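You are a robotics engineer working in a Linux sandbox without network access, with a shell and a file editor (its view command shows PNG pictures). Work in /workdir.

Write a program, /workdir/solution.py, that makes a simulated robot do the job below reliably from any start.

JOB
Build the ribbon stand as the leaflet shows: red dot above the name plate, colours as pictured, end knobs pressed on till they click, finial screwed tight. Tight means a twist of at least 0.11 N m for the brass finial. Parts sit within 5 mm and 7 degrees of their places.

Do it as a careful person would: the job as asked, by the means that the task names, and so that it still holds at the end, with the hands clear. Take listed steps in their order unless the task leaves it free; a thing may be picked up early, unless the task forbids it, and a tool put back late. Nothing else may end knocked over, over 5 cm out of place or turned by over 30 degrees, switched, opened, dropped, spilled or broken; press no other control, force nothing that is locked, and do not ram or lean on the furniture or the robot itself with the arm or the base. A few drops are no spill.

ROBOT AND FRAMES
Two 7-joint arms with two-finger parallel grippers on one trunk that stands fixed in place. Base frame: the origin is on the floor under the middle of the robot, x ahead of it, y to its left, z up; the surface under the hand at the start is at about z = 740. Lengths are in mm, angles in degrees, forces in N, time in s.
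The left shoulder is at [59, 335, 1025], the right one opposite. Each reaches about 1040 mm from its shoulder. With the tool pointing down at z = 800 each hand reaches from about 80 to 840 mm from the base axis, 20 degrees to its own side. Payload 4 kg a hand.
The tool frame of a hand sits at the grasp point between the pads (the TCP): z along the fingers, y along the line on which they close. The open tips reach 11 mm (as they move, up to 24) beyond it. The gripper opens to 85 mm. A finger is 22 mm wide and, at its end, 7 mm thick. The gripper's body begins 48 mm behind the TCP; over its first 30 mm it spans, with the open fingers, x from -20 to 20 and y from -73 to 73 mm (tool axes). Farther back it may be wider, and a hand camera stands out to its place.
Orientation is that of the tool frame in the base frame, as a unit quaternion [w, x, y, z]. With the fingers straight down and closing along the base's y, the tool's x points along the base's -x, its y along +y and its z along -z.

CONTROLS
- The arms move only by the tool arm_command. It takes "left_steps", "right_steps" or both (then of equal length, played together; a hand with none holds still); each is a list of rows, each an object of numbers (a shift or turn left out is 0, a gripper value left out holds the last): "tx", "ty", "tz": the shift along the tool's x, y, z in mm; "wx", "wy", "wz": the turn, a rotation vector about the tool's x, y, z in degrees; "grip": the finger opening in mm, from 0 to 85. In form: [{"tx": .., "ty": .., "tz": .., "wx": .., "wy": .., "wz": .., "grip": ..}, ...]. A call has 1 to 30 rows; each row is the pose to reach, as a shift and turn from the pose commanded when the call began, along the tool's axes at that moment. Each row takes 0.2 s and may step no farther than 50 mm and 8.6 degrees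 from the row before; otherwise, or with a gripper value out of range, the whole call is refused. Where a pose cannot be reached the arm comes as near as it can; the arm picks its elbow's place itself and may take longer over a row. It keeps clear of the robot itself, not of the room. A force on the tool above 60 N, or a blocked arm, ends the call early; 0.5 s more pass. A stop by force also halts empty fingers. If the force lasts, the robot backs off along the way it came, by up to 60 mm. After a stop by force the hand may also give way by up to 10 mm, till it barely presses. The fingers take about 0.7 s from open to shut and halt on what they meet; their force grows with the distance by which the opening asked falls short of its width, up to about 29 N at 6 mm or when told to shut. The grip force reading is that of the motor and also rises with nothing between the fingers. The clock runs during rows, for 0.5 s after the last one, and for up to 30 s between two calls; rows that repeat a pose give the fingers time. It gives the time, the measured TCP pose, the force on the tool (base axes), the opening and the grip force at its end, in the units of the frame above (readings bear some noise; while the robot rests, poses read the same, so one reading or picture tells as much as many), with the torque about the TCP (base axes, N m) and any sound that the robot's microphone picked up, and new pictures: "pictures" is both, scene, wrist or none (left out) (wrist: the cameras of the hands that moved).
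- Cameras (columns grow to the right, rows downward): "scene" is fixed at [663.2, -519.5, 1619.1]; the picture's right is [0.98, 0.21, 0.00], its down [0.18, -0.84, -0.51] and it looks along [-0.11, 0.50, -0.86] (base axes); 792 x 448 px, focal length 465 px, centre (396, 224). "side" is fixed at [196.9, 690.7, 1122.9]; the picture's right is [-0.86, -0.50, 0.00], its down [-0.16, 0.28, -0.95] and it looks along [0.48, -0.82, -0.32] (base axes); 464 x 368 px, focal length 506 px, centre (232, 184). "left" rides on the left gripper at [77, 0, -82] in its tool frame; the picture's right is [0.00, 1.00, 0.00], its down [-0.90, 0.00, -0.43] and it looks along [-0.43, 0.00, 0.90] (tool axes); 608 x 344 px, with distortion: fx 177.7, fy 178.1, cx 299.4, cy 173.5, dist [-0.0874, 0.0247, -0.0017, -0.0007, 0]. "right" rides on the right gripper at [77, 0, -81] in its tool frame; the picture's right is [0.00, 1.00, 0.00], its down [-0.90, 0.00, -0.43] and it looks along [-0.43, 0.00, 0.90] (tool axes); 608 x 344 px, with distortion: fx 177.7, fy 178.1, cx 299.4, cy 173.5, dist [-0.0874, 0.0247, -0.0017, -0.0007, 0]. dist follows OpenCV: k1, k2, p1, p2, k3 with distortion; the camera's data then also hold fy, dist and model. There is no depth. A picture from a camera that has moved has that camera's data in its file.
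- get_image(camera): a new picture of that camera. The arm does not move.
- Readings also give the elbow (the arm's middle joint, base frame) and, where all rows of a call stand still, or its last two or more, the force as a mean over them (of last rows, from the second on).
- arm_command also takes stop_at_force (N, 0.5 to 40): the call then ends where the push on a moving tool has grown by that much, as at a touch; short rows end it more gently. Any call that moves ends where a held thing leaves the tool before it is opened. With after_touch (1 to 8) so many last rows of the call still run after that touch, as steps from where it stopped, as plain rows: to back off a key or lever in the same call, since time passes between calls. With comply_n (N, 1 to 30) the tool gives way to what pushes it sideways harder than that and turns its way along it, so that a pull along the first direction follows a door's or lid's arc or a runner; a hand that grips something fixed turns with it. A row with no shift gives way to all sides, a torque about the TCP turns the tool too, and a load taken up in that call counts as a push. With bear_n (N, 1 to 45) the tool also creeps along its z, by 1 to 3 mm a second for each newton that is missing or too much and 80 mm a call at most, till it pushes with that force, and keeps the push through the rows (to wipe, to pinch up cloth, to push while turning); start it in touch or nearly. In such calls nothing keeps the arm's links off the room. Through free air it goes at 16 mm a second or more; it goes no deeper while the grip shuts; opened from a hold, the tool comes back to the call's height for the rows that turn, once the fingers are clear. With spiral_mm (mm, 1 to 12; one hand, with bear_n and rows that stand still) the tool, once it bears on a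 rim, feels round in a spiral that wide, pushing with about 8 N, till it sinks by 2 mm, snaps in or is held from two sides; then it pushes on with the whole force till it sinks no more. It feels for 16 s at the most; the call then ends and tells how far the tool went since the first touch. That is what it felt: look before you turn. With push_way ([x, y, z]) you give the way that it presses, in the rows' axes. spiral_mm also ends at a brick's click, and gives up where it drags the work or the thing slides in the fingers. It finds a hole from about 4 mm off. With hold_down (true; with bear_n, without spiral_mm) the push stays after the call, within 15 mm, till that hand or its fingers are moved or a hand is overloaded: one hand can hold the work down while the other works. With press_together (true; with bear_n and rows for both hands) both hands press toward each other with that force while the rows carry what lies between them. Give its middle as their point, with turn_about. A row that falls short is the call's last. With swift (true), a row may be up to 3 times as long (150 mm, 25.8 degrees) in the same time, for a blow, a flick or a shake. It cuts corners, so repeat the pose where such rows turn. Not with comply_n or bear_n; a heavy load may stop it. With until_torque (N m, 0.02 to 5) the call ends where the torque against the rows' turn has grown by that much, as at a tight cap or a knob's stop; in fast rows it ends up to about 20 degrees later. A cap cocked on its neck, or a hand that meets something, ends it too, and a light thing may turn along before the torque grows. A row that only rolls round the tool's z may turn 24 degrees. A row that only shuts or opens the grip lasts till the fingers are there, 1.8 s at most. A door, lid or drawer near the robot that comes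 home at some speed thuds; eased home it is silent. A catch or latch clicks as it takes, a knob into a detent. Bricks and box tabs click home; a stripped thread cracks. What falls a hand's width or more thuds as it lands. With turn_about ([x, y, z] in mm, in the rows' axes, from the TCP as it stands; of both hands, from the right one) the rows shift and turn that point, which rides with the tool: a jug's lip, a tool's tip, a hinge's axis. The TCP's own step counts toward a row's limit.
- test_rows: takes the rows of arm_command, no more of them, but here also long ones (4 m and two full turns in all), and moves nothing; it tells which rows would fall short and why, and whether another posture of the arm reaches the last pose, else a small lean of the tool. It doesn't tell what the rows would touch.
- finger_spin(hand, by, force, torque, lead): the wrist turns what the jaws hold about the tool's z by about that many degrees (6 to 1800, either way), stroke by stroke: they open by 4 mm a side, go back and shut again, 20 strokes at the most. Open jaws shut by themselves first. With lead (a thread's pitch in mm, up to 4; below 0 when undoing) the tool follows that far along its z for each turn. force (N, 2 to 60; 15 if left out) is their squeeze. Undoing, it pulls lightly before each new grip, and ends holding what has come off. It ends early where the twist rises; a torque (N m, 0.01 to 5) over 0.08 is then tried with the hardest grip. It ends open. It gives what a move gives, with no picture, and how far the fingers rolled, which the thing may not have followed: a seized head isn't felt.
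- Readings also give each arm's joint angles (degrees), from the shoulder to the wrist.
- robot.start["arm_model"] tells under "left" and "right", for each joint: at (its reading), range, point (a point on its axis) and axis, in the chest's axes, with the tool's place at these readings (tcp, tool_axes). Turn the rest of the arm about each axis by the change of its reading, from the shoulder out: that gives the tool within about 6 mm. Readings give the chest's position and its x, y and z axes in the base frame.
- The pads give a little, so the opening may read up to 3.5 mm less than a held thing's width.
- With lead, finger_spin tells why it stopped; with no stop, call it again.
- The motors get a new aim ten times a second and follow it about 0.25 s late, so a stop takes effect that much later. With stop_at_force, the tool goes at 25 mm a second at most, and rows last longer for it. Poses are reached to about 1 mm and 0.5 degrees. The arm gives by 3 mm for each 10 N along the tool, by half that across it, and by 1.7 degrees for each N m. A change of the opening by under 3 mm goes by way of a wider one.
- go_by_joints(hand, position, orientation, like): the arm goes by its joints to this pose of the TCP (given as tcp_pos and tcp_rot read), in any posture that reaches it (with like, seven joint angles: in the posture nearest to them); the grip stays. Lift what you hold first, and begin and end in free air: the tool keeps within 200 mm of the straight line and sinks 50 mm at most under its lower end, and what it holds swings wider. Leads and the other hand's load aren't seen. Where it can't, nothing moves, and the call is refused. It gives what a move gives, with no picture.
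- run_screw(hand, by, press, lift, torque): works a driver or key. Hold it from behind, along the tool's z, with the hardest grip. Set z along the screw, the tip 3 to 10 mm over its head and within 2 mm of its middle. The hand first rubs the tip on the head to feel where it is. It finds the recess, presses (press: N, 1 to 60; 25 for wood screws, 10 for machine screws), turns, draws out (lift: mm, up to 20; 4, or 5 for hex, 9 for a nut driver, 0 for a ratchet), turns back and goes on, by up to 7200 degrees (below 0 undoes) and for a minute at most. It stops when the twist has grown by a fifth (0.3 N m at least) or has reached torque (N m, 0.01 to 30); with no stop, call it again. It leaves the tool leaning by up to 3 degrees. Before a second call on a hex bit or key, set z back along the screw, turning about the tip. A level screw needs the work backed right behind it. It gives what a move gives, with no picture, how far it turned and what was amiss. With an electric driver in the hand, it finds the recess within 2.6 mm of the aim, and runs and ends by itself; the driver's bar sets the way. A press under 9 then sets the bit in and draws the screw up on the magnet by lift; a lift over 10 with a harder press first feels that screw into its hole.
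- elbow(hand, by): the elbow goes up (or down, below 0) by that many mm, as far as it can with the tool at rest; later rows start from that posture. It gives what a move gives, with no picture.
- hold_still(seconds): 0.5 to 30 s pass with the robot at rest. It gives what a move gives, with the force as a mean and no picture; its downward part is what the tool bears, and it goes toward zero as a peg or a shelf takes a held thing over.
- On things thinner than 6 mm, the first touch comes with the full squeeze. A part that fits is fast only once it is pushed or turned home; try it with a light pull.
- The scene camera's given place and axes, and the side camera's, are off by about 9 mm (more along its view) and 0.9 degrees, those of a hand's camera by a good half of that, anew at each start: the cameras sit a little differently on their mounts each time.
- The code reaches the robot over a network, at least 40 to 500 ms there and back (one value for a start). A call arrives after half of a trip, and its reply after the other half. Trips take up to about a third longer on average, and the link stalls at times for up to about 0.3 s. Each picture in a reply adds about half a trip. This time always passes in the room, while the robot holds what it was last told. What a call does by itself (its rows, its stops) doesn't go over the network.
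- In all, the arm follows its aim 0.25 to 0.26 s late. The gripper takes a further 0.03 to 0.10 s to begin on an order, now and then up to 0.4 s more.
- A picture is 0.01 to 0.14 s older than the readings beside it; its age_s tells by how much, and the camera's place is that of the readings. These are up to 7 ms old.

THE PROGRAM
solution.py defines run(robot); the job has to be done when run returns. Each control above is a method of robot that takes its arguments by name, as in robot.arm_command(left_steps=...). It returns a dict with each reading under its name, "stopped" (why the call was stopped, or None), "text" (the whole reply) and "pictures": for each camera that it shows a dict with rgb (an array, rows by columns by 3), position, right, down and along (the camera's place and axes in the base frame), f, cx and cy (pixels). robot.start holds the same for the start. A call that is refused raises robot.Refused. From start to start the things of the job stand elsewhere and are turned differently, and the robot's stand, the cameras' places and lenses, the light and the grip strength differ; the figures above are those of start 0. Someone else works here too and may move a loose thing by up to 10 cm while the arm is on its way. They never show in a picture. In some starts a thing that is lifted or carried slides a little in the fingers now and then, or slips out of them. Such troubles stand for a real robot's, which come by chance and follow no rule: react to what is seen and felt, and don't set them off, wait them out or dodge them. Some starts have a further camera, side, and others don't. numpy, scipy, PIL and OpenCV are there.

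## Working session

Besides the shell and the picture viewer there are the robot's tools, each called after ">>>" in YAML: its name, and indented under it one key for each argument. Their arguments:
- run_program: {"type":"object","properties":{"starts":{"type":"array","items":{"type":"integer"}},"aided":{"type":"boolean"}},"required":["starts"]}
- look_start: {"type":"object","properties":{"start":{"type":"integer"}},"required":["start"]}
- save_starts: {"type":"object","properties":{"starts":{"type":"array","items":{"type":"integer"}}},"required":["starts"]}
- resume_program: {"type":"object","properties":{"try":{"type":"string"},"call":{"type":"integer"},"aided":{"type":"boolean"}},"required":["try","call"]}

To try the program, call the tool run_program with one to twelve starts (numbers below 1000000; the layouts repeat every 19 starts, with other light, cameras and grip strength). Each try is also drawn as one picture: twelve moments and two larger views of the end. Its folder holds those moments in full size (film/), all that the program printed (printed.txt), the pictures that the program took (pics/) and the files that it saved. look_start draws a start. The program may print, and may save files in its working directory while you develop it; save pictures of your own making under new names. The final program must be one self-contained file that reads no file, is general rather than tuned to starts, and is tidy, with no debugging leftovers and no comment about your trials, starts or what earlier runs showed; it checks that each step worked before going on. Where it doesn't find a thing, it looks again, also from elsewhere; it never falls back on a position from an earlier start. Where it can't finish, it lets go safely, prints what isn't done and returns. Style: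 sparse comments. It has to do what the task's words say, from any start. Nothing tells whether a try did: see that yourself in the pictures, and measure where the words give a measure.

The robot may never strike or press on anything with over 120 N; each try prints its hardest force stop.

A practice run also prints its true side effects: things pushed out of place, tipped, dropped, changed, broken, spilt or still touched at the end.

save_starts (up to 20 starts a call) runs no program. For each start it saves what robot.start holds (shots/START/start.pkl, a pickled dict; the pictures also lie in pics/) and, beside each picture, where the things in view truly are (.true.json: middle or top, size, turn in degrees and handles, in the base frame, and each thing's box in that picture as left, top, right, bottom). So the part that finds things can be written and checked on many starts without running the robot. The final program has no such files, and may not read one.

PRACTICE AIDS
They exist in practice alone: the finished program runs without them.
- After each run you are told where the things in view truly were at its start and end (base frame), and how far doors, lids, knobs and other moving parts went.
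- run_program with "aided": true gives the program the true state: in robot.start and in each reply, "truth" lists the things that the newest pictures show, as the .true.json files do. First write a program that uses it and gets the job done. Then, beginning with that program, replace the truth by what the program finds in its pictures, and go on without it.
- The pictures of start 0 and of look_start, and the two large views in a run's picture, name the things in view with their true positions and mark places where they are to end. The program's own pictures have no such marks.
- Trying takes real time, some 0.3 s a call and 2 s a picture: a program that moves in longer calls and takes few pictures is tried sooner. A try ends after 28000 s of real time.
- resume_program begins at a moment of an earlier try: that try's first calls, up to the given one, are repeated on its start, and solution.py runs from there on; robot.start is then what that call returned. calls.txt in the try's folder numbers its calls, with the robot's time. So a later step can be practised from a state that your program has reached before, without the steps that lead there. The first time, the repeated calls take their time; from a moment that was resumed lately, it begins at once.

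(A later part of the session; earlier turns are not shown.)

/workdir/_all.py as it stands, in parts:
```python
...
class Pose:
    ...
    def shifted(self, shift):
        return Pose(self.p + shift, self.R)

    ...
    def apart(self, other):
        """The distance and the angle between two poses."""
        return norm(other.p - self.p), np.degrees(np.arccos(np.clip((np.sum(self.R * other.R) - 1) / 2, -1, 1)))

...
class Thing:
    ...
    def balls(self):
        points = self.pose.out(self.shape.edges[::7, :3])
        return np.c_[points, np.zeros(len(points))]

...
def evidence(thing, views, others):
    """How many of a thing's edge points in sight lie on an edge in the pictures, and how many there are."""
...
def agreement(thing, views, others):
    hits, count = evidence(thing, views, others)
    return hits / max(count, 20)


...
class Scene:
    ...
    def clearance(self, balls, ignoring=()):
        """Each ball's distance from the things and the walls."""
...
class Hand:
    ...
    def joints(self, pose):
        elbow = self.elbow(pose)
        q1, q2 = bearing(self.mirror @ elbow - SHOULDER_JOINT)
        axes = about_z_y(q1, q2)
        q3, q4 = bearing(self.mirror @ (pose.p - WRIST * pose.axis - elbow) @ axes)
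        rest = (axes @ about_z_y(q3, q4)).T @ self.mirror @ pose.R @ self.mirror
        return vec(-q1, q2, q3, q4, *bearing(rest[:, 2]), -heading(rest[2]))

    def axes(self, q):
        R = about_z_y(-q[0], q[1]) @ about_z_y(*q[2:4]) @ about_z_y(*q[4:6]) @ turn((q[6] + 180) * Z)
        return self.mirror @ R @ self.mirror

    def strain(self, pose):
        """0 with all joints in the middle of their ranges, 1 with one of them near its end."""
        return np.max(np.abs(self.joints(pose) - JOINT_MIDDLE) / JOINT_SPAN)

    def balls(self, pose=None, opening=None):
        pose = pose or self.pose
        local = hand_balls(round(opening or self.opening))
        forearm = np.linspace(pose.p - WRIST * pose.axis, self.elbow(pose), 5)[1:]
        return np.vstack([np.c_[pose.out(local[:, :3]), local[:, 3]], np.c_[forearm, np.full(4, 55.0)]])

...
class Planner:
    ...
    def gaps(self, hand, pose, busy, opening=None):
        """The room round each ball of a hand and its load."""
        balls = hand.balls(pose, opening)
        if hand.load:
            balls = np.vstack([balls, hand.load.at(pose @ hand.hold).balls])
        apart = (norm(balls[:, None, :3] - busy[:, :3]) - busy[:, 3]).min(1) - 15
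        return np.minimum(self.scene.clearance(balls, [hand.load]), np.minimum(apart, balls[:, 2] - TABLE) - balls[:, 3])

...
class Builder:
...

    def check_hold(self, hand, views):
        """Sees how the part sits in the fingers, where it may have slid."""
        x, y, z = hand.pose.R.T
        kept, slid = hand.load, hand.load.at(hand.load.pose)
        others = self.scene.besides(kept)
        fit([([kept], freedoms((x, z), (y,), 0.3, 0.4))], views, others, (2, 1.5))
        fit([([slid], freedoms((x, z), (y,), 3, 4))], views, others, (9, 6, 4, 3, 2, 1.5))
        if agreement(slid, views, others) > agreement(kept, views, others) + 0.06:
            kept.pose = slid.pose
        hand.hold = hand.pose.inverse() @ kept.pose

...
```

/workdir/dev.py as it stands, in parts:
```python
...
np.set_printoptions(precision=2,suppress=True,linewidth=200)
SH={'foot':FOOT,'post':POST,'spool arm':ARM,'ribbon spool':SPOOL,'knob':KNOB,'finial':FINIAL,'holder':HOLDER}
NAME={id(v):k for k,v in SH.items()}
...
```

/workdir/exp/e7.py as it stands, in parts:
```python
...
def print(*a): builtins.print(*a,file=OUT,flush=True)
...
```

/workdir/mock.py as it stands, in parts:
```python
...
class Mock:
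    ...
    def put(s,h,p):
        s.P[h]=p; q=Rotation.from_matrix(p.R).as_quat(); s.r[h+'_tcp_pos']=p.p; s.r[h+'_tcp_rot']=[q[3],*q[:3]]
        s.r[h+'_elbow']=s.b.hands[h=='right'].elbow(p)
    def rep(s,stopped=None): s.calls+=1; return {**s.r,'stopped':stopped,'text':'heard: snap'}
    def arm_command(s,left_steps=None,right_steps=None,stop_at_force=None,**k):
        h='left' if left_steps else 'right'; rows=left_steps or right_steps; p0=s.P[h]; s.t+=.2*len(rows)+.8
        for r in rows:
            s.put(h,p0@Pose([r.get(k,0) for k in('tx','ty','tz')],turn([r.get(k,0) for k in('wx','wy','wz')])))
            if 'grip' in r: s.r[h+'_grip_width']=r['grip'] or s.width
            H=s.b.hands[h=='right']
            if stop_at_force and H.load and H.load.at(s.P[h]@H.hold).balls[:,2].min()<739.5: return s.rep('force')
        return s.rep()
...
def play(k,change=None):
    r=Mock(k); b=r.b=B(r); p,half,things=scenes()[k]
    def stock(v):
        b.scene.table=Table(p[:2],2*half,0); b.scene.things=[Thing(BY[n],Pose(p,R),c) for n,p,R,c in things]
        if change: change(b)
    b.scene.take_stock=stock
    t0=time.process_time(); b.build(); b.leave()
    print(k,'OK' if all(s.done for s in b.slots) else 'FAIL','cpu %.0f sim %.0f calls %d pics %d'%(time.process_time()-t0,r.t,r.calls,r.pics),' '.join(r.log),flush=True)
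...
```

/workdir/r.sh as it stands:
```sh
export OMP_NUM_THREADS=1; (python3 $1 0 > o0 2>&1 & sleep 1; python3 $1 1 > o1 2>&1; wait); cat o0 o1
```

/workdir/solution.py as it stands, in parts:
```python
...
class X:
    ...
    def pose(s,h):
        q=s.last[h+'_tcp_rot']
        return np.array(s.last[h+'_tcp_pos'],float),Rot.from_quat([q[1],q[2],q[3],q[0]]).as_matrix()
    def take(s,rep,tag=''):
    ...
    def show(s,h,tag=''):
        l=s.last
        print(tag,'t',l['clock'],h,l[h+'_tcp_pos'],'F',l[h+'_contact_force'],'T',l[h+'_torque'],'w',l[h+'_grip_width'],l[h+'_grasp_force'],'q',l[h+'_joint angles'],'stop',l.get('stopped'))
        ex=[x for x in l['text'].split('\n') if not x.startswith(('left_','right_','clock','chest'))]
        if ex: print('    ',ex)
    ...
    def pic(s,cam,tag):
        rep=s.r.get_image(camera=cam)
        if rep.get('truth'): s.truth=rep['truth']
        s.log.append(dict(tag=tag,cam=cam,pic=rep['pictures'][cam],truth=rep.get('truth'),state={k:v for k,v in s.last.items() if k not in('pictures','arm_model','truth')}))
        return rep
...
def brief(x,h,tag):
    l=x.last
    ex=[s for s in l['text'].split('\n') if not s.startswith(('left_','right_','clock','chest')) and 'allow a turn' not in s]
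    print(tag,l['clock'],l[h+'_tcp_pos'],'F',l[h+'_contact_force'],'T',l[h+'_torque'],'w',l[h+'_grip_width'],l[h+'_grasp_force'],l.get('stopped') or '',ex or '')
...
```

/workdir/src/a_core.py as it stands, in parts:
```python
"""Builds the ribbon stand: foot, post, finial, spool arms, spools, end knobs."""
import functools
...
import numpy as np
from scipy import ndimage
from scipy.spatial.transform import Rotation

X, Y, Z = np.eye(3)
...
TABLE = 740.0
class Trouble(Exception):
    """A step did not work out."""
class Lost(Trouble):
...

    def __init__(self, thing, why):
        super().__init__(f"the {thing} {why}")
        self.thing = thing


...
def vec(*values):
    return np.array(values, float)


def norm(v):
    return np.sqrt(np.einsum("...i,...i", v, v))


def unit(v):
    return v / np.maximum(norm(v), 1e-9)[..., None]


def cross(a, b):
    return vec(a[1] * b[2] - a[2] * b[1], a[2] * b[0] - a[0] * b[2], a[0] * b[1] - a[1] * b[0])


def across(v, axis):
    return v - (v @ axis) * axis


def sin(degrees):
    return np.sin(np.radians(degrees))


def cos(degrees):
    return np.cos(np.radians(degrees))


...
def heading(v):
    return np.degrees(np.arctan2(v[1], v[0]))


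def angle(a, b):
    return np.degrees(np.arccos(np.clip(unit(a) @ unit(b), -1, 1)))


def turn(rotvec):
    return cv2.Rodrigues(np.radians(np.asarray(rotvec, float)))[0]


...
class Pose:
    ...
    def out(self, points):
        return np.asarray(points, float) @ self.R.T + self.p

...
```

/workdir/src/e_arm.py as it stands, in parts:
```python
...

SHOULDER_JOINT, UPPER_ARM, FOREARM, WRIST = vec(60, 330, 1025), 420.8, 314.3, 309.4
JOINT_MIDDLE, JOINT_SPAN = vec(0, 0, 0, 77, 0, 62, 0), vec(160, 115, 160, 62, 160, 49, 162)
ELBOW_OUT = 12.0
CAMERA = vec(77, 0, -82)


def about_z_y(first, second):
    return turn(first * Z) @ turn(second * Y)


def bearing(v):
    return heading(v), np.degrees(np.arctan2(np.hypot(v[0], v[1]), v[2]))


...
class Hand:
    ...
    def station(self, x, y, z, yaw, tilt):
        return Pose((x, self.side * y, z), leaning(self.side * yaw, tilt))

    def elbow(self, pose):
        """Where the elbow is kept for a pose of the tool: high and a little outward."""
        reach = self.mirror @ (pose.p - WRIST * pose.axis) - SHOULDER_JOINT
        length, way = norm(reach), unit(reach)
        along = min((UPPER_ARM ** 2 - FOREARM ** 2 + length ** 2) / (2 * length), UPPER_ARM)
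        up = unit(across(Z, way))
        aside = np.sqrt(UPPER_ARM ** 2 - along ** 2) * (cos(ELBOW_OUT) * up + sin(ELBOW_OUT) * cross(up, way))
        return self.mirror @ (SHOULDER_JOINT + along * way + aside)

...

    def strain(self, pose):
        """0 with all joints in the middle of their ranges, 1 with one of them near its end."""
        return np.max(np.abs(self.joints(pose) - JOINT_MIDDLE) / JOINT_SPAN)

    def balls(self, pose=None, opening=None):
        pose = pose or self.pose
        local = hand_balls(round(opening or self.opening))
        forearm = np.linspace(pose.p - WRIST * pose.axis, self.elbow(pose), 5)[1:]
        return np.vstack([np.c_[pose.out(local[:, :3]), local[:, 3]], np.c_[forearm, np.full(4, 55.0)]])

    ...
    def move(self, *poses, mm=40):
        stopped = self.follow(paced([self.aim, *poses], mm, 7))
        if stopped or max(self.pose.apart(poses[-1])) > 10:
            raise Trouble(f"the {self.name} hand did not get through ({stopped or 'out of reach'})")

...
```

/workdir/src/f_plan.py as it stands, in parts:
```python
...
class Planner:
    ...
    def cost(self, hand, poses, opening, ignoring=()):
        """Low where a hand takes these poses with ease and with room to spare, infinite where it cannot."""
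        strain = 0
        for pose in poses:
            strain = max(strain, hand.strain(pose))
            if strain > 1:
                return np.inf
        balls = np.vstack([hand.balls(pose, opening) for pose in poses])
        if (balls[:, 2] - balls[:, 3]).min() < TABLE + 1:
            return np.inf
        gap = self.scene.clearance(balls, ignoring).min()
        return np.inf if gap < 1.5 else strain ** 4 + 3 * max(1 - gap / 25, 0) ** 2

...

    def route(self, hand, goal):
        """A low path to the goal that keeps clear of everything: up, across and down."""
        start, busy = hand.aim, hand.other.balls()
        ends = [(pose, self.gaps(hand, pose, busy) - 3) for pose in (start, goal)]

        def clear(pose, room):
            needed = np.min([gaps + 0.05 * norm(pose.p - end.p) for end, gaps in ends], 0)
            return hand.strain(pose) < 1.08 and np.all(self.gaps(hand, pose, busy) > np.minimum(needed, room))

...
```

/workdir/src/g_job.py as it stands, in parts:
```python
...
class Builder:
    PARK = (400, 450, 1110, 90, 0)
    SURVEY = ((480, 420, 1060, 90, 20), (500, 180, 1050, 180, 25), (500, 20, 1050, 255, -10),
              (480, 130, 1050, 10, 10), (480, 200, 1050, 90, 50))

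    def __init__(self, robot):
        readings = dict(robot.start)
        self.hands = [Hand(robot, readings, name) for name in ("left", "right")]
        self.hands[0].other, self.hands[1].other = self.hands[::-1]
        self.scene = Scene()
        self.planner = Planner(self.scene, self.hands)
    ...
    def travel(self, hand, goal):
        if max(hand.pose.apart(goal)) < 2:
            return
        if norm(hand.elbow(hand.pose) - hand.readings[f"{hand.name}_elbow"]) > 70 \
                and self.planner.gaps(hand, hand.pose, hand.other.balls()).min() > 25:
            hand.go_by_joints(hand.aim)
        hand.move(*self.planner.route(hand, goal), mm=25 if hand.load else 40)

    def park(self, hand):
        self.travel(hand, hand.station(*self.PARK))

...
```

```bash
cd /workdir && cat > t2.py <<'E'
from mock import *
import mock
old=Planner.route
def route(s,hand,goal):
    try: return old(s,hand,goal)
    except Trouble:
        start,busy=hand.aim,hand.other.balls()
        print('  load',hand.load,'start',start.p,hand.joints(start).round(),'goal',goal.p,hand.joints(goal).round())
        for nm,e in(('start',start),('goal',goal)):
            for dz in(0,30,60,120,200):
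                p=e.shifted(dz*Z); g=s.gaps(hand,p,busy); print('   ',nm,dz,'strain %.2f gap %.0f ball %d'%(hand.strain(p),g.min(),g.argmin()),end=';')
            print()
        for h in(1000,1100,1200):
            a,b=[e.shifted(max(h-e.p[2],0)*Z) for e in(start,goal)]
            qs=np.linspace(hand.joints(a),hand.joints(b),9); P=[Pose(p,hand.axes(q)) for p,q in zip(np.linspace(a.p,b.p,9),qs)]
            print('   ',h,np.array([hand.strain(p) for p in P]),np.array([s.gaps(hand,p,busy).min() for p in P]).round(),P[0].apart(a)[1].round())
        raise KeyboardInterrupt
Planner.route=route
for k in [0,4,8,12,14,16,3,5,7,11,17,1][int(sys.argv[1])::2]:
    print(k)
    try: play(k)
    except KeyboardInterrupt: pass
E
sh r.sh t2.py
```

```text
0
  load red spool start [ 625.72 -206.74  830.62] [ 48.  65. -13.  45.  43.  58. -72.] goal [597.26  82.18 859.69] [-11.  56. -14.  87. -60.  59. -46.]
    start 0 strain 0.57 gap 32 ball 17;    start 30 strain 0.55 gap 27 ball 18;    start 60 strain 0.58 gap 26 ball 18;    start 120 strain 0.69 gap 47 ball 17;    start 200 strain 1.01 gap 60 ball 0;
    goal 0 strain 0.49 gap 25 ball 35;    goal 30 strain 0.46 gap 25 ball 46;    goal 60 strain 0.44 gap 26 ball 35;    goal 120 strain 0.39 gap 51 ball 35;    goal 200 strain 0.43 gap 60 ball 0;
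    1000 [0.84 0.95 0.99 0.91 0.75 0.55 0.42 0.41 0.39] [ 60.  50.  33.   5. -10.  -2.  14.  44.  60.] 0.0
    1100 [1.24 1.24 1.24 1.24 1.08 0.82 0.61 0.46 0.47] [60. 60. 60. 60. 60. 60. 60. 60. 60.] 0.0
    1200 [1.24 1.24 1.24 1.24 1.24 1.24 0.81 0.59 0.55] [60. 60. 60. 60. 60. 60. 60. 60. 60.] 0.0
8
  load arm start [543.22 292.38 874.91] [ 56.  58. -14.  60.  58.  46. -78.] goal [ 408.69 -247.11  795.  ] [-35.  52. -15. 116. -46.  50. -42.]
    start 0 strain 0.50 gap 44 ball 35;    start 30 strain 0.48 gap 58 ball 5;    start 60 strain 0.47 gap 48 ball 5;    start 120 strain 0.44 gap 39 ball 4;    start 200 strain 0.62 gap 33 ball 2;
    goal 0 strain 0.63 gap 4 ball 6;    goal 30 strain 0.64 gap 13 ball 34;    goal 60 strain 0.64 gap 22 ball 34;    goal 120 strain 0.61 gap 1 ball 35;    goal 200 strain 0.54 gap 22 ball 5;
    1000 [0.44 0.45 0.45 0.48 0.51 0.51 0.49 0.46 0.53] [38. 60. 60. 60. 60. 41.  8. -3. 22.] 0.0
    1100 [0.71 0.7  0.61 0.52 0.5  0.52 0.52 0.51 0.5 ] [34. 60. 60. 60. 60. 60. 60. 60. 22.] 0.0
    1200 [1.24 1.24 1.05 0.62 0.56 0.56 0.55 0.59 0.75] [36. 60. 60. 60. 60. 60. 60. 60. 22.] 0.0
14
  load gold spool start [ 536.13 -432.63  830.22] [ 54.  72. -13.  35.  15.  34.  -3.] goal [434.21 169.52 891.53] [-25.  42. -18. 112. -49.  60. -72.]
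    start 0 strain 0.68 gap 60 ball 0;    start 30 strain 0.70 gap 57 ball 5;    start 60 strain 0.73 gap 35 ball 30;    start 120 strain 0.85 gap 11 ball 30;    start 200 strain 1.24 gap -6 ball 30;
    goal 0 strain 0.56 gap 26 ball 43;    goal 30 strain 0.55 gap 25 ball 36;    goal 60 strain 0.53 gap 25 ball 43;    goal 120 strain 0.54 gap 50 ball 42;    goal 200 strain 0.61 gap 60 ball 0;
    1000 [1.06 0.69 0.46 0.37 0.34 0.39 0.43 0.48 0.53] [-5. 54. 60. 60. 60. 34. -1.  9. 41.] 0.0
    1100 [1.24 0.76 0.36 0.46 0.49 0.49 0.5  0.55 0.61] [-22.  26.  60.  60.  60.  60.  60.  60.  60.] 0.0
    1200 [1.24 1.24 1.24 0.87 0.56 0.48 0.55 0.62 0.69] [-10.  -4.  48.  60.  60.  60.  60.  60.  60.] 0.0
3
  load None start [517.61 111.48 858.46] [ 67.  82. -12.  41.  79. 106. -29.] goal [ 563.91 -274.31  830.62] [-23.  42. -18. 100. -29.  40. 107.]
    start 0 strain 0.90 gap 24 ball 17;    start 30 strain 0.91 gap 24 ball 20;    start 60 strain 0.93 gap 31 ball 9;    start 120 strain 0.96 gap 26 ball 9;    start 200 strain 1.01 gap 50 ball 5;
    goal 0 strain 0.66 gap 48 ball 20;    goal 30 strain 0.64 gap 60 ball 0;    goal 60 strain 0.62 gap 60 ball 0;    goal 120 strain 0.59 gap 60 ball 0;    goal 200 strain 0.55 gap 60 ball 0;
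    1000 [0.98 1.   1.02 0.99 0.89 0.72 0.5  0.46 0.56] [33. 19. 11. 16. 50. 60. 60. 60. 60.] 0.0
    1100 [1.04 1.1  1.16 1.18 1.11 0.96 0.76 0.54 0.51] [30.  2. 60. 60. 60. 60. 60. 60. 60.] 0.0
    1200 [1.08 1.18 1.32 1.41 1.46 1.26 1.06 0.85 0.66] [ 9. 33. 60. 60. 60. 60. 60. 60. 60.] 0.0
7
  load red spool start [ 513.54 -379.44  830.62] [ 53.  67. -13.  40.  14.  44.  -2.] goal [571.24 235.28 858.33] [-29.  54. -15.  95. -56.  63. -21.]
    start 0 strain 0.59 gap 60 ball 35;    start 30 strain 0.62 gap 49 ball 5;    start 60 strain 0.67 gap 36 ball 5;    start 120 strain 0.80 gap 26 ball 5;    start 200 strain 1.24 gap 9 ball 30;
    goal 0 strain 0.47 gap 26 ball 43;    goal 30 strain 0.44 gap 25 ball 46;    goal 60 strain 0.42 gap 26 ball 42;    goal 120 strain 0.36 gap 51 ball 43;    goal 200 strain 0.32 gap 60 ball 0;
    1000 [1.   0.7  0.5  0.38 0.35 0.33 0.33 0.33 0.35] [17. 60. 60. 60. 60. 34. 11.  4. 60.] 0.0
    1100 [1.24 1.24 0.77 0.51 0.31 0.28 0.27 0.31 0.36] [-17.  45.  60.  60.  60.  60.  60.  60.  60.] 0.0
    1200 [1.24 0.78 0.31 0.21 0.29 0.54 0.84 0.83 0.55] [-31.  37.  60.  60.  60.  60.  60.  60.  60.] 0.0
17
  load gold spool start [ 503.91 -368.94  830.62] [ 53.  65. -13.  46.  15.  40.  -4.] goal [585.28 166.73 894.33] [-22.  50. -16.  96. -61.  59. -25.]
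    start 0 strain 0.56 gap 60 ball 0;    start 30 strain 0.55 gap 56 ball 5;    start 60 strain 0.56 gap 43 ball 5;    start 120 strain 0.67 gap 33 ball 4;    start 200 strain 0.96 gap 1 ball 30;
    goal 0 strain 0.43 gap 26 ball 43;    goal 30 strain 0.41 gap 25 ball 46;    goal 60 strain 0.38 gap 26 ball 42;    goal 120 strain 0.35 gap 51 ball 43;    goal 200 strain 0.34 gap 60 ball 0;
    1000 [0.81 0.65 0.49 0.39 0.36 0.35 0.34 0.34 0.35] [15. 60. 60. 60. 60. 28.  1. 13. 39.] 0.0
    1100 [1.24 0.53 0.32 0.3  0.33 0.44 0.54 0.46 0.33] [-20.  49.  60.  60.  60.  60.  60.  60.  60.] 0.0
    1200 [1.24 0.66 0.38 0.33 0.25 0.48 0.77 0.74 0.41] [-31.  35.  60.  60.  60.  60.  60.  60.  60.] 0.0
4
  load None start [579.58  35.14 988.92] [ 23.  43. -16.  54.  11.  84.  54.] goal [ 580.8  -121.21  835.84] [ 37.  65. -13.  36.  12.  80. 105.]
    start 0 strain 0.45 gap 18 ball 9;    start 30 strain 0.55 gap 40 ball 12;    start 60 strain 0.67 gap 60 ball 0;    start 120 strain 0.94 gap 60 ball 0;    start 200 strain 1.35 gap 60 ball 0;
    goal 0 strain 0.66 gap 48 ball 9;    goal 30 strain 0.71 gap 60 ball 0;    goal 60 strain 0.77 gap 60 ball 0;    goal 120 strain 1.02 gap 60 ball 0;    goal 200 strain 1.24 gap 60 ball 0;
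    1000 [0.49 0.54 0.47 0.4  0.37 0.42 0.49 0.66 1.24] [27. 25. 27. 41. 53. 60. 60. 60. 60.] 0.0
    1100 [0.89 0.94 1.02 1.24 1.24 1.24 1.24 1.24 1.24] [60. 60. 60. 60. 60. 60. 60. 60. 60.] 0.0
    1200 [1.37 1.36 1.35 1.34 1.33 1.32 1.31 1.3  1.29] [60. 60. 60. 60. 60. 60. 60. 60. 60.] 0.0
12
  load arm start [421.94 314.49 875.8 ] [ 61.  53. -15.  65.  43.  47. -64.] goal [442.15   8.88 898.1 ] [ -2.  42. -18. 117. -81.  48. -27.]
    start 0 strain 0.46 gap 44 ball 35;    start 30 strain 0.44 gap 60 ball 35;    start 60 strain 0.43 gap 53 ball 19;    start 120 strain 0.40 gap 2 ball 19;    start 200 strain 0.58 gap -16 ball 19;
    goal 0 strain 0.65 gap 26 ball 37;    goal 30 strain 0.64 gap -0 ball 36;    goal 60 strain 0.62 gap 6 ball 37;    goal 120 strain 0.57 gap 41 ball 37;    goal 200 strain 0.45 gap 60 ball 0;
    1000 [0.4  0.45 0.45 0.38 0.36 0.36 0.36 0.37 0.58] [-1. 31. 60. 36. 10. -6. -3.  3. 33.] 0.0
    1100 [0.67 0.68 0.62 0.49 0.37 0.4  0.41 0.42 0.45] [-6. 26. 60. 60. 60. 60. 60. 60. 60.] 0.0
    1200 [1.24 0.59 1.02 1.28 1.47 1.4  1.21 0.62 0.54] [-15.   6.  10.  11.  -6.  40.  60.  60.  60.] 0.0
16
  load gold spool start [ 619.03 -166.33  830.62] [ 51.  74. -12.  25.  42.  81. -91.] goal [591.5  100.1  894.33] [-13.  53. -15.  87. -57.  64. -65.]
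    start 0 strain 0.84 gap 31 ball 15;    start 30 strain 0.88 gap 27 ball 17;    start 60 strain 0.95 gap 31 ball 17;    start 120 strain 1.24 gap 48 ball 5;    start 200 strain 1.24 gap 55 ball 5;
    goal 0 strain 0.46 gap 25 ball 36;    goal 30 strain 0.44 gap 26 ball 46;    goal 60 strain 0.44 gap 26 ball 36;    goal 120 strain 0.49 gap 53 ball 36;    goal 200 strain 0.55 gap 60 ball 0;
    1000 [1.24 0.73 1.24 1.28 1.46 1.42 1.25 0.69 0.48] [ 51.   8.  26. -28. -88. -60.  15.  34.  41.] 0.0
    1100 [1.24 1.24 1.24 1.24 1.24 1.24 0.82 0.56 0.56] [60. 60. 60. 60. 60. 60. 60. 60. 60.] 0.0
    1200 [1.24 1.24 1.24 1.24 1.24 1.24 1.24 0.73 0.64] [60. 60. 60. 60. 60. 60. 60. 60. 60.] 0.0
5
  load None start [393.12 -79.05 942.83] [ 63.  33. -22. 118.  92.  64.  85.] goal [ 526.58 -119.3   830.62] [  53.   70.  -13.   33.   38.   93. -122.]
    start 0 strain 0.67 gap 60 ball 0;    start 30 strain 0.64 gap 60 ball 0;    start 60 strain 0.61 gap 60 ball 0;    start 120 strain 0.67 gap 60 ball 0;    start 200 strain 0.76 gap 60 ball 0;
    goal 0 strain 0.76 gap 35 ball 17;    goal 30 strain 0.74 gap 28 ball 12;    goal 60 strain 0.79 gap 32 ball 5;    goal 120 strain 0.97 gap 22 ball 5;    goal 200 strain 1.24 gap 36 ball 5;
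    1000 [0.62 0.72 1.31 1.46 0.83 0.59 0.71 0.72 1.24] [ 60.  60. -25.  19.  60.  55.  47.  49.  32.] 0.0
    1100 [0.72 0.71 0.84 0.86 0.78 0.64 0.58 0.6  1.29] [60. 60. 60. 60. 60. 60. 60. 60. 60.] 0.0
    1200 [0.83 0.93 1.49 1.44 1.08 0.7  0.69 1.24 1.4 ] [60. 60. 60. 60. 60. 60. 60. 60. 60.] 0.0
11
  load None start [529.28  12.25 988.92] [  26.   39.  -17.   63.   11.   80. -137.] goal [ 313.34 -363.91  837.87] [ 64.  60. -14.  50.  13.  57.  -0.]
    start 0 strain 0.85 gap 18 ball 12;    start 30 strain 0.84 gap 40 ball 12;    start 60 strain 0.84 gap 60 ball 0;    start 120 strain 0.83 gap 60 ball 0;    start 200 strain 1.39 gap 60 ball 0;
    goal 0 strain 0.52 gap 49 ball 20;    goal 30 strain 0.51 gap 38 ball 5;    goal 60 strain 0.52 gap 32 ball 5;    goal 120 strain 0.65 gap 4 ball 6;    goal 200 strain 1.00 gap -21 ball 6;
    1000 [0.85 0.75 0.65 0.54 0.44 0.38 0.47 0.6  0.79] [27. 35. 60. 60. 60. 60. 22.  7. -8.] 0.0
    1100 [0.83 0.7  0.59 0.48 0.38 0.31 0.36 0.65 1.24] [ 60.  60.  60.  60.  60.  60.  25. -25. -37.] 0.0
    1200 [1.4  1.36 1.32 1.28 1.24 1.24 1.24 1.24 1.24] [ 60.  60.  60.  60.  60.  56.  34.  -8. -15.] 0.0
1
  load None start [408.92  59.53 965.62] [ 44.  26. -26. 104.  50.  71.  39.] goal [577.4  258.44 833.22] [ -2.  64. -13.  48.   1.  97. 158.]
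    start 0 strain 0.43 gap 59 ball 9;    start 30 strain 0.39 gap 60 ball 0;    start 60 strain 0.34 gap 60 ball 0;    start 120 strain 0.49 gap 60 ball 0;    start 200 strain 0.70 gap 60 ball 0;
    goal 0 strain 0.97 gap 53 ball 23;    goal 30 strain 0.97 gap 60 ball 0;    goal 60 strain 0.97 gap 60 ball 0;    goal 120 strain 1.03 gap 60 ball 0;    goal 200 strain 1.35 gap 60 ball 0;
    1000 [0.38 0.38 0.5  0.62 0.74 0.85 0.97 1.08 1.2 ] [60. 39. 26. 16. 21. 38. 57. 60. 60.] 0.0
    1100 [0.52 0.8  0.99 1.07 1.07 1.04 1.08 1.26 1.69] [60. 60. 60. 60. 60. 60. 60. 60. 60.] 0.0
    1200 [0.8  0.96 1.14 1.32 1.56 1.77 1.8  1.81 1.82] [60. 60. 60. 60. 60. 60. 60. 60. 60.] 0.0
```

```bash
cd /workdir && python3 - <<'E'
s=open('src/f_plan.py').read()
a=s.index('    def route(self, hand, goal):')
s=s[:a]+'''    def route(self, hand, goal, room):
        """A short path to the goal that keeps so far from everything and well above the table, or None."""
        busy = hand.other.balls()
        ends = [(pose, self.gaps(hand, pose, busy) - 3) for pose in (hand.aim, goal)]

        def clear(stance):
            pose = hand.pose_of(stance)
            floor = min(TABLE + 160, *(end.p[2] - 10 + max(norm((pose.p - end.p)[:2]) - 100, 0) for end, _ in ends))
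            needed = np.min([gaps + 0.08 * norm(pose.p - end.p) for end, gaps in ends], 0)
            return pose.p[2] > floor and hand.strain(pose) < 1.08 \\
                and np.all(self.gaps(hand, pose, busy) > np.minimum(needed, room))

        nodes = [hand.stance(end.shifted(up * Z - back * across(end.axis, Z)))
                 for up in (0, 50, 110, 180) for back in (0, 50, 100) for end, _ in ends]
        dice = np.random.default_rng(0)
        nodes += [nodes[0] + dice.random(6) * (nodes[1] - nodes[0]) + dice.normal((-30, 0, 130, 0, 0, 0), 80 / STRIDE)
                  for _ in range(100)]
        nodes = np.array(nodes[:2] + list(filter(clear, nodes[2:])))
        lengths = norm((nodes[:, None] - nodes) * STRIDE) + 40

        @functools.lru_cache(None)
        def leg(i, j):
            stances = np.linspace(nodes[i], nodes[j], int(lengths[i, j] / 20))[1:]
            return all(map(clear, [*stances[3::4], *stances])) and list(map(hand.pose_of, stances))

        for _ in range(600):
            onward, at, path = csgraph.dijkstra(lengths, indices=1, return_predecessors=True)[1], 0, []
            if onward[0] < 0:
                break
            while at != 1 and leg(at, onward[at]):
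                path, at = path + leg(at, onward[at]), onward[at]
            if at == 1:
                return path
            lengths[at, onward[at]] = lengths[onward[at], at] = 0
        return None
'''
s=s.replace('''        gap = self.scene.clearance(balls, ignoring).min()
''','''        bay = np.minimum(balls[:, :3] - hand.other.station(*PARK).p - 80 * Z, (np.inf, np.inf, 0))
        gap = min(self.scene.clearance(balls, ignoring).min(), (norm(bay) - balls[:, 3]).min() - 115)
''')
open('src/f_plan.py','w').write(s)

s=open('src/e_arm.py').read()
a=s.index('    def elbow(self, pose):'); b=s.index('    def strain(self, pose):')
s=s[:a]+'''    def elbow(self, wrist):
        """Where the elbow is kept for a place of the wrist: high and a little outward."""
        reach = self.mirror @ wrist - SHOULDER_JOINT
        length, way = norm(reach), unit(reach)
        along = min((UPPER_ARM ** 2 - FOREARM ** 2 + length ** 2) / (2 * length), UPPER_ARM)
        up = unit(across(Z, way))
        aside = np.sqrt(UPPER_ARM ** 2 - along ** 2) * (cos(ELBOW_OUT) * up + sin(ELBOW_OUT) * cross(up, way))
        return self.mirror @ (SHOULDER_JOINT + along * way + aside)

    def forearm(self, wrist):
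        """The first four joint angles and the forearm's axes, as of a left arm."""
        elbow = self.elbow(wrist)
        q1, q2 = bearing(self.mirror @ elbow - SHOULDER_JOINT)
        axes = about_z_y(q1, q2)
        q3, q4 = bearing(self.mirror @ (wrist - elbow) @ axes)
        return (-q1, q2, q3, q4), axes @ about_z_y(q3, q4)

    def joints(self, pose):
        angles, axes = self.forearm(pose.out(WRIST))
        rest = axes.T @ self.mirror @ pose.R @ self.mirror
        return vec(*angles, *bearing(rest[:, 2]), -heading(rest[2]))

    def stance(self, pose):
        """The wrist's place and its three joint angles."""
        return np.r_[pose.out(WRIST), self.joints(pose)[4:]]

    def pose_of(self, stance):
        R = self.forearm(stance[:3])[1] @ about_z_y(*stance[3:5]) @ turn((stance[5] + 180) * Z)
        return Pose(stance[:3], self.mirror @ R @ self.mirror) @ Pose(-WRIST)

'''+s[b:]
s=s.replace("vec(60, 330, 1025), 420.8, 314.3, 309.4","vec(60, 330, 1025), 420.8, 314.3, vec(0, 0, -309.4)")
s=s.replace("np.linspace(pose.p - WRIST * pose.axis, self.elbow(pose), 5)","np.linspace(pose.out(WRIST), self.elbow(pose.out(WRIST)), 5)")
s=s.replace("CAMERA = vec(77, 0, -82)\n","CAMERA = vec(77, 0, -82)\nPARK = (290, 470, 1130, 90, 0)\nSTRIDE = vec(1, 1, 1, 4, 5, 2)\n")
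open('src/e_arm.py','w').write(s)
s=open('src/a_core.py').read()
s=s.replace("from scipy import ndimage\n","from scipy import ndimage\nfrom scipy.sparse import csgraph\n")
open('src/a_core.py','w').write(s)
s=open('src/g_job.py').read()
s=s.replace("    PARK = (400, 450, 1110, 90, 0)\n","").replace("self.PARK","PARK").replace("hand.elbow(hand.pose)","hand.elbow(hand.pose.out(WRIST))")
s=s.replace('''        hand.move(*self.planner.route(hand, goal), mm=25 if hand.load else 40)
''','''        path = self.planner.route(hand, goal, 30) or self.planner.route(hand, goal, 12)
        if not path:
            raise Trouble(f"the {hand.name} hand has no clear way")
        hand.move(*path, mm=25 if hand.load else 40)
''')
open('src/g_job.py','w').write(s)
s=open('mock.py').read()
s=s.replace(".elbow(p)",".elbow(p.out(WRIST))")
open('mock.py','w').write(s)
E
time sh r.sh mock.py
```

```text
0 OK cpu 11 sim 773 calls 246 pics 83 Lfo0 v(597,-40,-90) Lpo0 Rfi0 Rar0 Lar0 Rar0 Lar0 Lsp0 Rsp0 Lsp0 Rsp0 Lkn0 Rkn0 Lkn0 Rkn0
2 OK cpu 10 sim 745 calls 237 pics 80 Lpo0 Rfi0 Lar0 Rar0 Lar0 Rar0 Rsp0 Lsp0 Rsp0 Lsp0 Rkn0 Lkn0 Rkn0 Lkn0
4 OK cpu 12 sim 775 calls 246 pics 83 Rfo0 v(579,35,-90) Lpo0 Lfi0 Rar0 Lar0 Rar0 Lar0 Lsp0 Rsp0 Lsp0 Rsp0 Lkn0 Rkn0 Lkn0 Rkn0
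6 OK cpu 13 sim 799 calls 251 pics 83 Rfo0 v(506,15,90) Lpo0 Lfi0 Lar0 Rar0 Lar0 Rar0 Rsp0 Lsp0 Rsp0 Lsp0 Rkn0 Lkn0 Rkn0 Lkn0
8 OK cpu 14 sim 772 calls 239 pics 80 Rpo0 Rfi0 Lar0 Rar1 Lar0 Rar1 Rsp1 Lsp0 Rsp1 Lsp0 Rkn3 Lkn0 Rkn3 Lkn0
10 OK cpu 13 sim 785 calls 250 pics 83 Lfo0 v(546,25,90) Lpo0 Rfi0 Lar0 Rar0 Lar0 Rar0 Rsp0 Lsp0 Rsp0 Lsp0 Rkn0 Lkn0 Rkn0 Lkn0
12 OK cpu 12 sim 770 calls 244 pics 80 Lpo0 Lfi0 Rar0 Lar0 Rar0 Lar0 Lsp1 Rsp0 Lsp0 Rsp0 Lkn0 Rkn0 Lkn0 Rkn0
14 OK cpu 10 sim 789 calls 246 pics 80 Lpo0 Rfi0 Lar0 Rar0 Lar1 Rar0 Rsp0 Lsp1 Rsp0 Lsp0 Rkn0 Lkn0 Rkn0 Lkn0
16 OK cpu 10 sim 758 calls 238 pics 80 Lpo3 Rfi0 Lar0 Rar0 Lar0 Rar0 Rsp0 Lsp0 Rsp0 Lsp0 Rkn0 Lkn0 Rkn0 Lkn0
1 OK cpu 11 sim 787 calls 249 pics 83 Lfo0 v(518,65,90) Lpo0 Rfi0 Lar0 Rar0 Lar1 Rar0 Rsp0 Lsp1 Rsp0 Lsp0 Rkn0 Lkn0 Rkn0 Lkn0
3 OK cpu 13 sim 759 calls 237 pics 80 Rpo0 Rfi0 Lar0 Rar0 Lar0 Rar0 Rsp0 Rsp3 w55 Rsp0 Lsp0 Rkn0 Lkn0 Rkn0 Lkn0
5 OK cpu 12 sim 813 calls 255 pics 83 Lfo0 v(487,16,-90) Rpo0 Lfi0 Rar0 Lar0 Rar0 Lar0 Lsp0 Rsp0 Lsp0 Rsp0 Lkn0 Rkn0 Lkn0 Rkn0
7 OK cpu 13 sim 785 calls 250 pics 83 Lfo0 v(581,112,-90) Lpo0 Rfi1 Rar0 Lar0 Rar0 Lar0 Lsp0 Rsp0 Lsp0 Rsp0 Lkn0 Rkn0 Lkn0 Rkn0
9 OK cpu 13 sim 749 calls 240 pics 80 Lpo0 Rfi1 Rar0 Lar0 Rar0 Lar0 Lsp0 Rsp0 Lsp0 Rsp0 Lkn0 Rkn0 Lkn0 Rkn0
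11 OK cpu 11 sim 758 calls 240 pics 80 Lpo0 Lfi1 Lar0 Rar0 Lar0 Rar0 Rsp0 Lsp0 Rsp0 Lsp0 Rkn0 Lkn0 Rkn0 Lkn0
13 OK cpu 12 sim 787 calls 250 pics 83 Lfo0 v(562,71,-90) Lpo2 Rfi1 Rar0 Lar0 Rar0 Lar0 Lsp0 Rsp0 Lsp0 Rsp0 Lkn0 Rkn0 Lkn0 Rkn0
15 OK cpu 12 sim 791 calls 251 pics 83 Rfo0 v(493,-43,-90) Lpo0 Rfi1 Rar0 Lar0 Rar0 Lar0 Lsp0 Rsp0 Lsp0 Rsp0 Lkn0 Rkn0 Lkn0 Rkn0
17 OK cpu 10 sim 772 calls 245 pics 83 Lfo0 v(595,44,90) Lpo0 Lfi0 Lar0 Rar0 Lar0 Rar0 Rsp0 Lsp0 Rsp0 Lsp0 Rkn0 Lkn0 Rkn0 Lkn0
real	1m50.354s
user	3m33.720s
sys	0m0.129s
```

```bash
cd /workdir && df -h . | tail -1; du -sh runs; ls runs/009_start45/pics | head -8; ls -la runs/009_start45/pics | sed -n 4,12p; head -5 runs/009_start45/calls.txt; python3 - <<'E'
import pickle,cv2,glob,numpy as np
L=pickle.load(open('runs/009_start45/log.pkl','rb'))
e=[e for e in L if e['tag']=='survey'][0]
for f in sorted(glob.glob('runs/009_start45/pics/*left.png'))[:3]:
    print(f,np.abs(cv2.imread(f)[:,:,::-1].astype(int)-e['pic']['rgb']).max())
print({k:v for k,v in e['pic'].items() if k!='rgb'})
E
grep -h TRUE runs/008*/printed.txt | head -8
```

```text
/dev/vda        252G  1.9G   80G   3% /
441M	runs
000_left.json
000_left.png
000_right.json
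000_right.png
000_scene.json
000_scene.png
000_side.json
000_side.png
-rw-r--r-- 1 agent agent    270 Jan  1  1970 000_left.json
-rw-r--r-- 1 agent agent 263662 Jan  1  1970 000_left.png
-rw-r--r-- 1 agent agent    274 Jan  1  1970 000_right.json
-rw-r--r-- 1 agent agent 252092 Jan  1  1970 000_right.png
-rw-r--r-- 1 agent agent    194 Jan  1  1970 000_scene.json
-rw-r--r-- 1 agent agent 429745 Jan  1  1970 000_scene.png
-rw-r--r-- 1 agent agent    196 Jan  1  1970 000_side.json
-rw-r--r-- 1 agent agent 232737 Jan  1  1970 000_side.png
-rw-r--r-- 1 agent agent    277 Jan  1  1970 006_left.json
1 1.0 s arm_command
2 1.9 s arm_command
3 5.8 s go_by_joints
4 8.6 s go_by_joints
5 8.7 s get_image
runs/009_start45/pics/000_left.png 203
runs/009_start45/pics/006_left.png 0
runs/009_start45/pics/009_left.png 212
{'position': array([ 480.5,  375.2, 1162.9]), 'right': array([-1.0e+00, -2.5e-03, -1.0e-04]), 'down': array([-0.0025,  0.9953,  0.0972]), 'along': array([-1.000e-04,  9.720e-02, -9.953e-01]), 'f': 177.7, 'cx': 299.4, 'cy': 173.5, 'fy': 178.1, 'dist': array([-0.0874,  0.0247, -0.0017, -0.0007,  0.    ]), 'model': 'radial', 'age_s': 0.046}
```

```bash
cd /workdir && cat > devwrap.py <<'E'


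# ================================================================ development only
import pickle, traceback, time, inspect
_run = run
_SH = {'iron foot': 'foot', 'wooden post': 'post', 'spool arm': 'arm', 'ribbon spool': 'spool', 'end knob': 'knob', 'finial': 'finial', 'arm holder': 'holder', 'leaflet': 'leaflet'}
np.set_printoptions(precision=1, suppress=True, linewidth=250)


class _Spy:
    def __init__(s, robot):
        s.r, s.start, s.Refused = robot, robot.start, robot.Refused
        s.n, s.calls, s.looks, s.truth, s.f = 0, [], [], robot.start.get('truth') or [], open('dev.txt', 'w')
        s.clock, s.b, s.known = 0, None, {}

    def say(s, *a):
        print('%4d %6.1f' % (s.n, s.clock), *a, file=s.f, flush=True)

    def true(s, thing):
        L = [t for t in s.truth if any(k in t['name'] and v == thing.shape.name for k, v in _SH.items())]
        if not L: return ''
        t = min(L, key=lambda t: norm(vec(*t['centre']) - thing.middle))
        return 'ERR %s yaw %s/%.1f tilt %s/%.1f' % (thing.middle - t['centre'], t['yaw'], heading(thing.pose.R[:, 0]), t['tilt'], angle(thing.pose.axis, Z))

    def __getattr__(s, name):
        def call(**k):
            s.n += 1
            try: rep = getattr(s.r, name)(**k)
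            except s.r.Refused as e:
                s.say('REFUSED', name, e); raise
            s.truth = rep.get('truth') or s.truth
            s.clock = rep.get('clock', s.clock)
            slim = {a: b for a, b in rep.items() if a != 'pictures'}
            slim['pictures'] = {c: {a: b for a, b in p.items() if a != 'rgb'} for c, p in (rep.get('pictures') or {}).items()}
            s.calls.append((name, k, slim))
            h = k.get('hand') or k.get('camera') or ('left' if 'left_steps' in k else 'right')
            who = '<'.join([f.function for f in inspect.stack(0)[1:] if f.function not in ('call', 'act', 'follow', 'w', '<listcomp>')][:3])
            ex = [x for x in rep['text'].split('\n') if not x.startswith(('left_', 'right_', 'clock', 'chest')) and 'allow a turn' not in x]
            if name == 'get_image': s.say('  pic', h, who, '#%d' % len(s.looks))
            else:
                H = s.b.hands[h == 'right']; extra = ''
                w, x, y, z = rep[h + '_tcp_rot']; P = Pose(rep[h + '_tcp_pos'], Rotation.from_quat([x, y, z, w]).as_matrix())
                if name == 'arm_command':
                    r = k[h + '_steps'][-1]
                    aim = H.aim @ Pose([r.get(a, 0) for a in ('tx', 'ty', 'tz')], turn([r.get(a, 0) for a in ('wx', 'wy', 'wz')]))
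                    extra = 'n%d off %s %.1f' % (len(k[h + '_steps']), P.p - aim.p, aim.apart(P)[1])
                s.say('  ', h[0], who, P.p, extra, 'el %.0f' % norm(H.elbow(P.out(WRIST)) - rep[h + '_elbow']), 'F', vec(*rep[h + '_contact_force']), 'w', rep[h + '_grip_width'], rep['stopped'] or '', ex or '')
            return rep
        return call


def run(robot):
    spy = _Spy(robot)

    def hook(cls, name, before=None, after=None):
        old = getattr(cls, name)
        def w(self, *a, **k):
            memo = before(self, *a, **k) if before else None
            r = old(self, *a, **k)
            if after: after(self, r, memo, *a, **k)
            return r
        setattr(cls, name, w)

    def snap(b, r, memo, hand):
        T = b.scene.things
        spy.looks.append(dict(n=spy.n, call=len(spy.calls) - 1, hand=hand.name, truth=spy.truth,
                              readings={a: v for a, v in hand.readings.items() if a not in ('pictures', 'truth', 'arm_model', 'text')},
                              things=[(t.shape.name, t.pose.p, t.pose.R, t.colour) for t in T],
                              table=(b.scene.table.pose.p, b.scene.table.half, heading(b.scene.table.pose.R[:, 0])),
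                              slots=[T.index(s.part) if s.part else None for s in b.slots],
                              hands=[(T.index(h.load) if h.load else None, h.mount.pose.p, h.mount.pose.R, h.mount.lever) for h in b.hands]))
    hook(Builder, '__init__', after=lambda b, *a: setattr(spy, 'b', b))
    hook(Builder, 'look', after=snap)
    hook(Builder, 'do', lambda b, slot: spy.say('=====', slot.name))
    hook(Builder, 'pick_up', lambda b, m: spy.say('PICK', m.part, m.hand.name, 'grip', GRIPS[m.part.shape].index(m.grip), m.part.pose.p))
    hook(Builder, 'confirm', lambda b, things, *a, **k: things[0].pose,
         lambda b, r, old, things, free, views, *a, **k: spy.say('confirm', things[0], r, 'agree %.2f/%d' % (agreement(things[0], views, b.scene.things), evidence(things[0], views, b.scene.things)[1]), 'moved %.1f %.1f' % old.apart(things[0].pose), spy.true(things[0])))
    hook(Builder, 'check_hold', lambda b, hand, views: hand.load.pose,
         lambda b, r, old, hand, views: spy.say('hold', hand.load, 'agree %.2f/%d' % (agreement(hand.load, views, b.scene.things), evidence(hand.load, views, b.scene.things)[1]), 'moved %.1f %.1f' % old.apart(hand.load.pose), spy.true(hand.load)))
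    old_init = Trouble.__init__
    def init(self, *a):
        old_init(self, *a); spy.say('TROUBLE', *a)
    Trouble.__init__ = init
    try:
        _run(spy)
    except Exception:
        traceback.print_exc(); spy.say(traceback.format_exc())
    finally:
        print('calls %d clock %.0f cpu %.0f' % (spy.n, spy.clock, time.process_time()))
        pickle.dump((spy.calls, spy.looks), open('log.pkl', 'wb'))
E
cat > build.sh <<'E'
cd /workdir
cat src/*.py > solution.py
[ "$1" = dev ] && cat devwrap.py >> solution.py
python3 -c "import solution" && wc -l solution.py
E
tail -c 50 src/a_core.py | od -c | tail -3; sh build.sh dev
```

```text
0000040   +       c   o   r   n   e   r   s   [   :   1   ]   )   ]  \n
0000060  \n  \n
0000062
1584 solution.py
```

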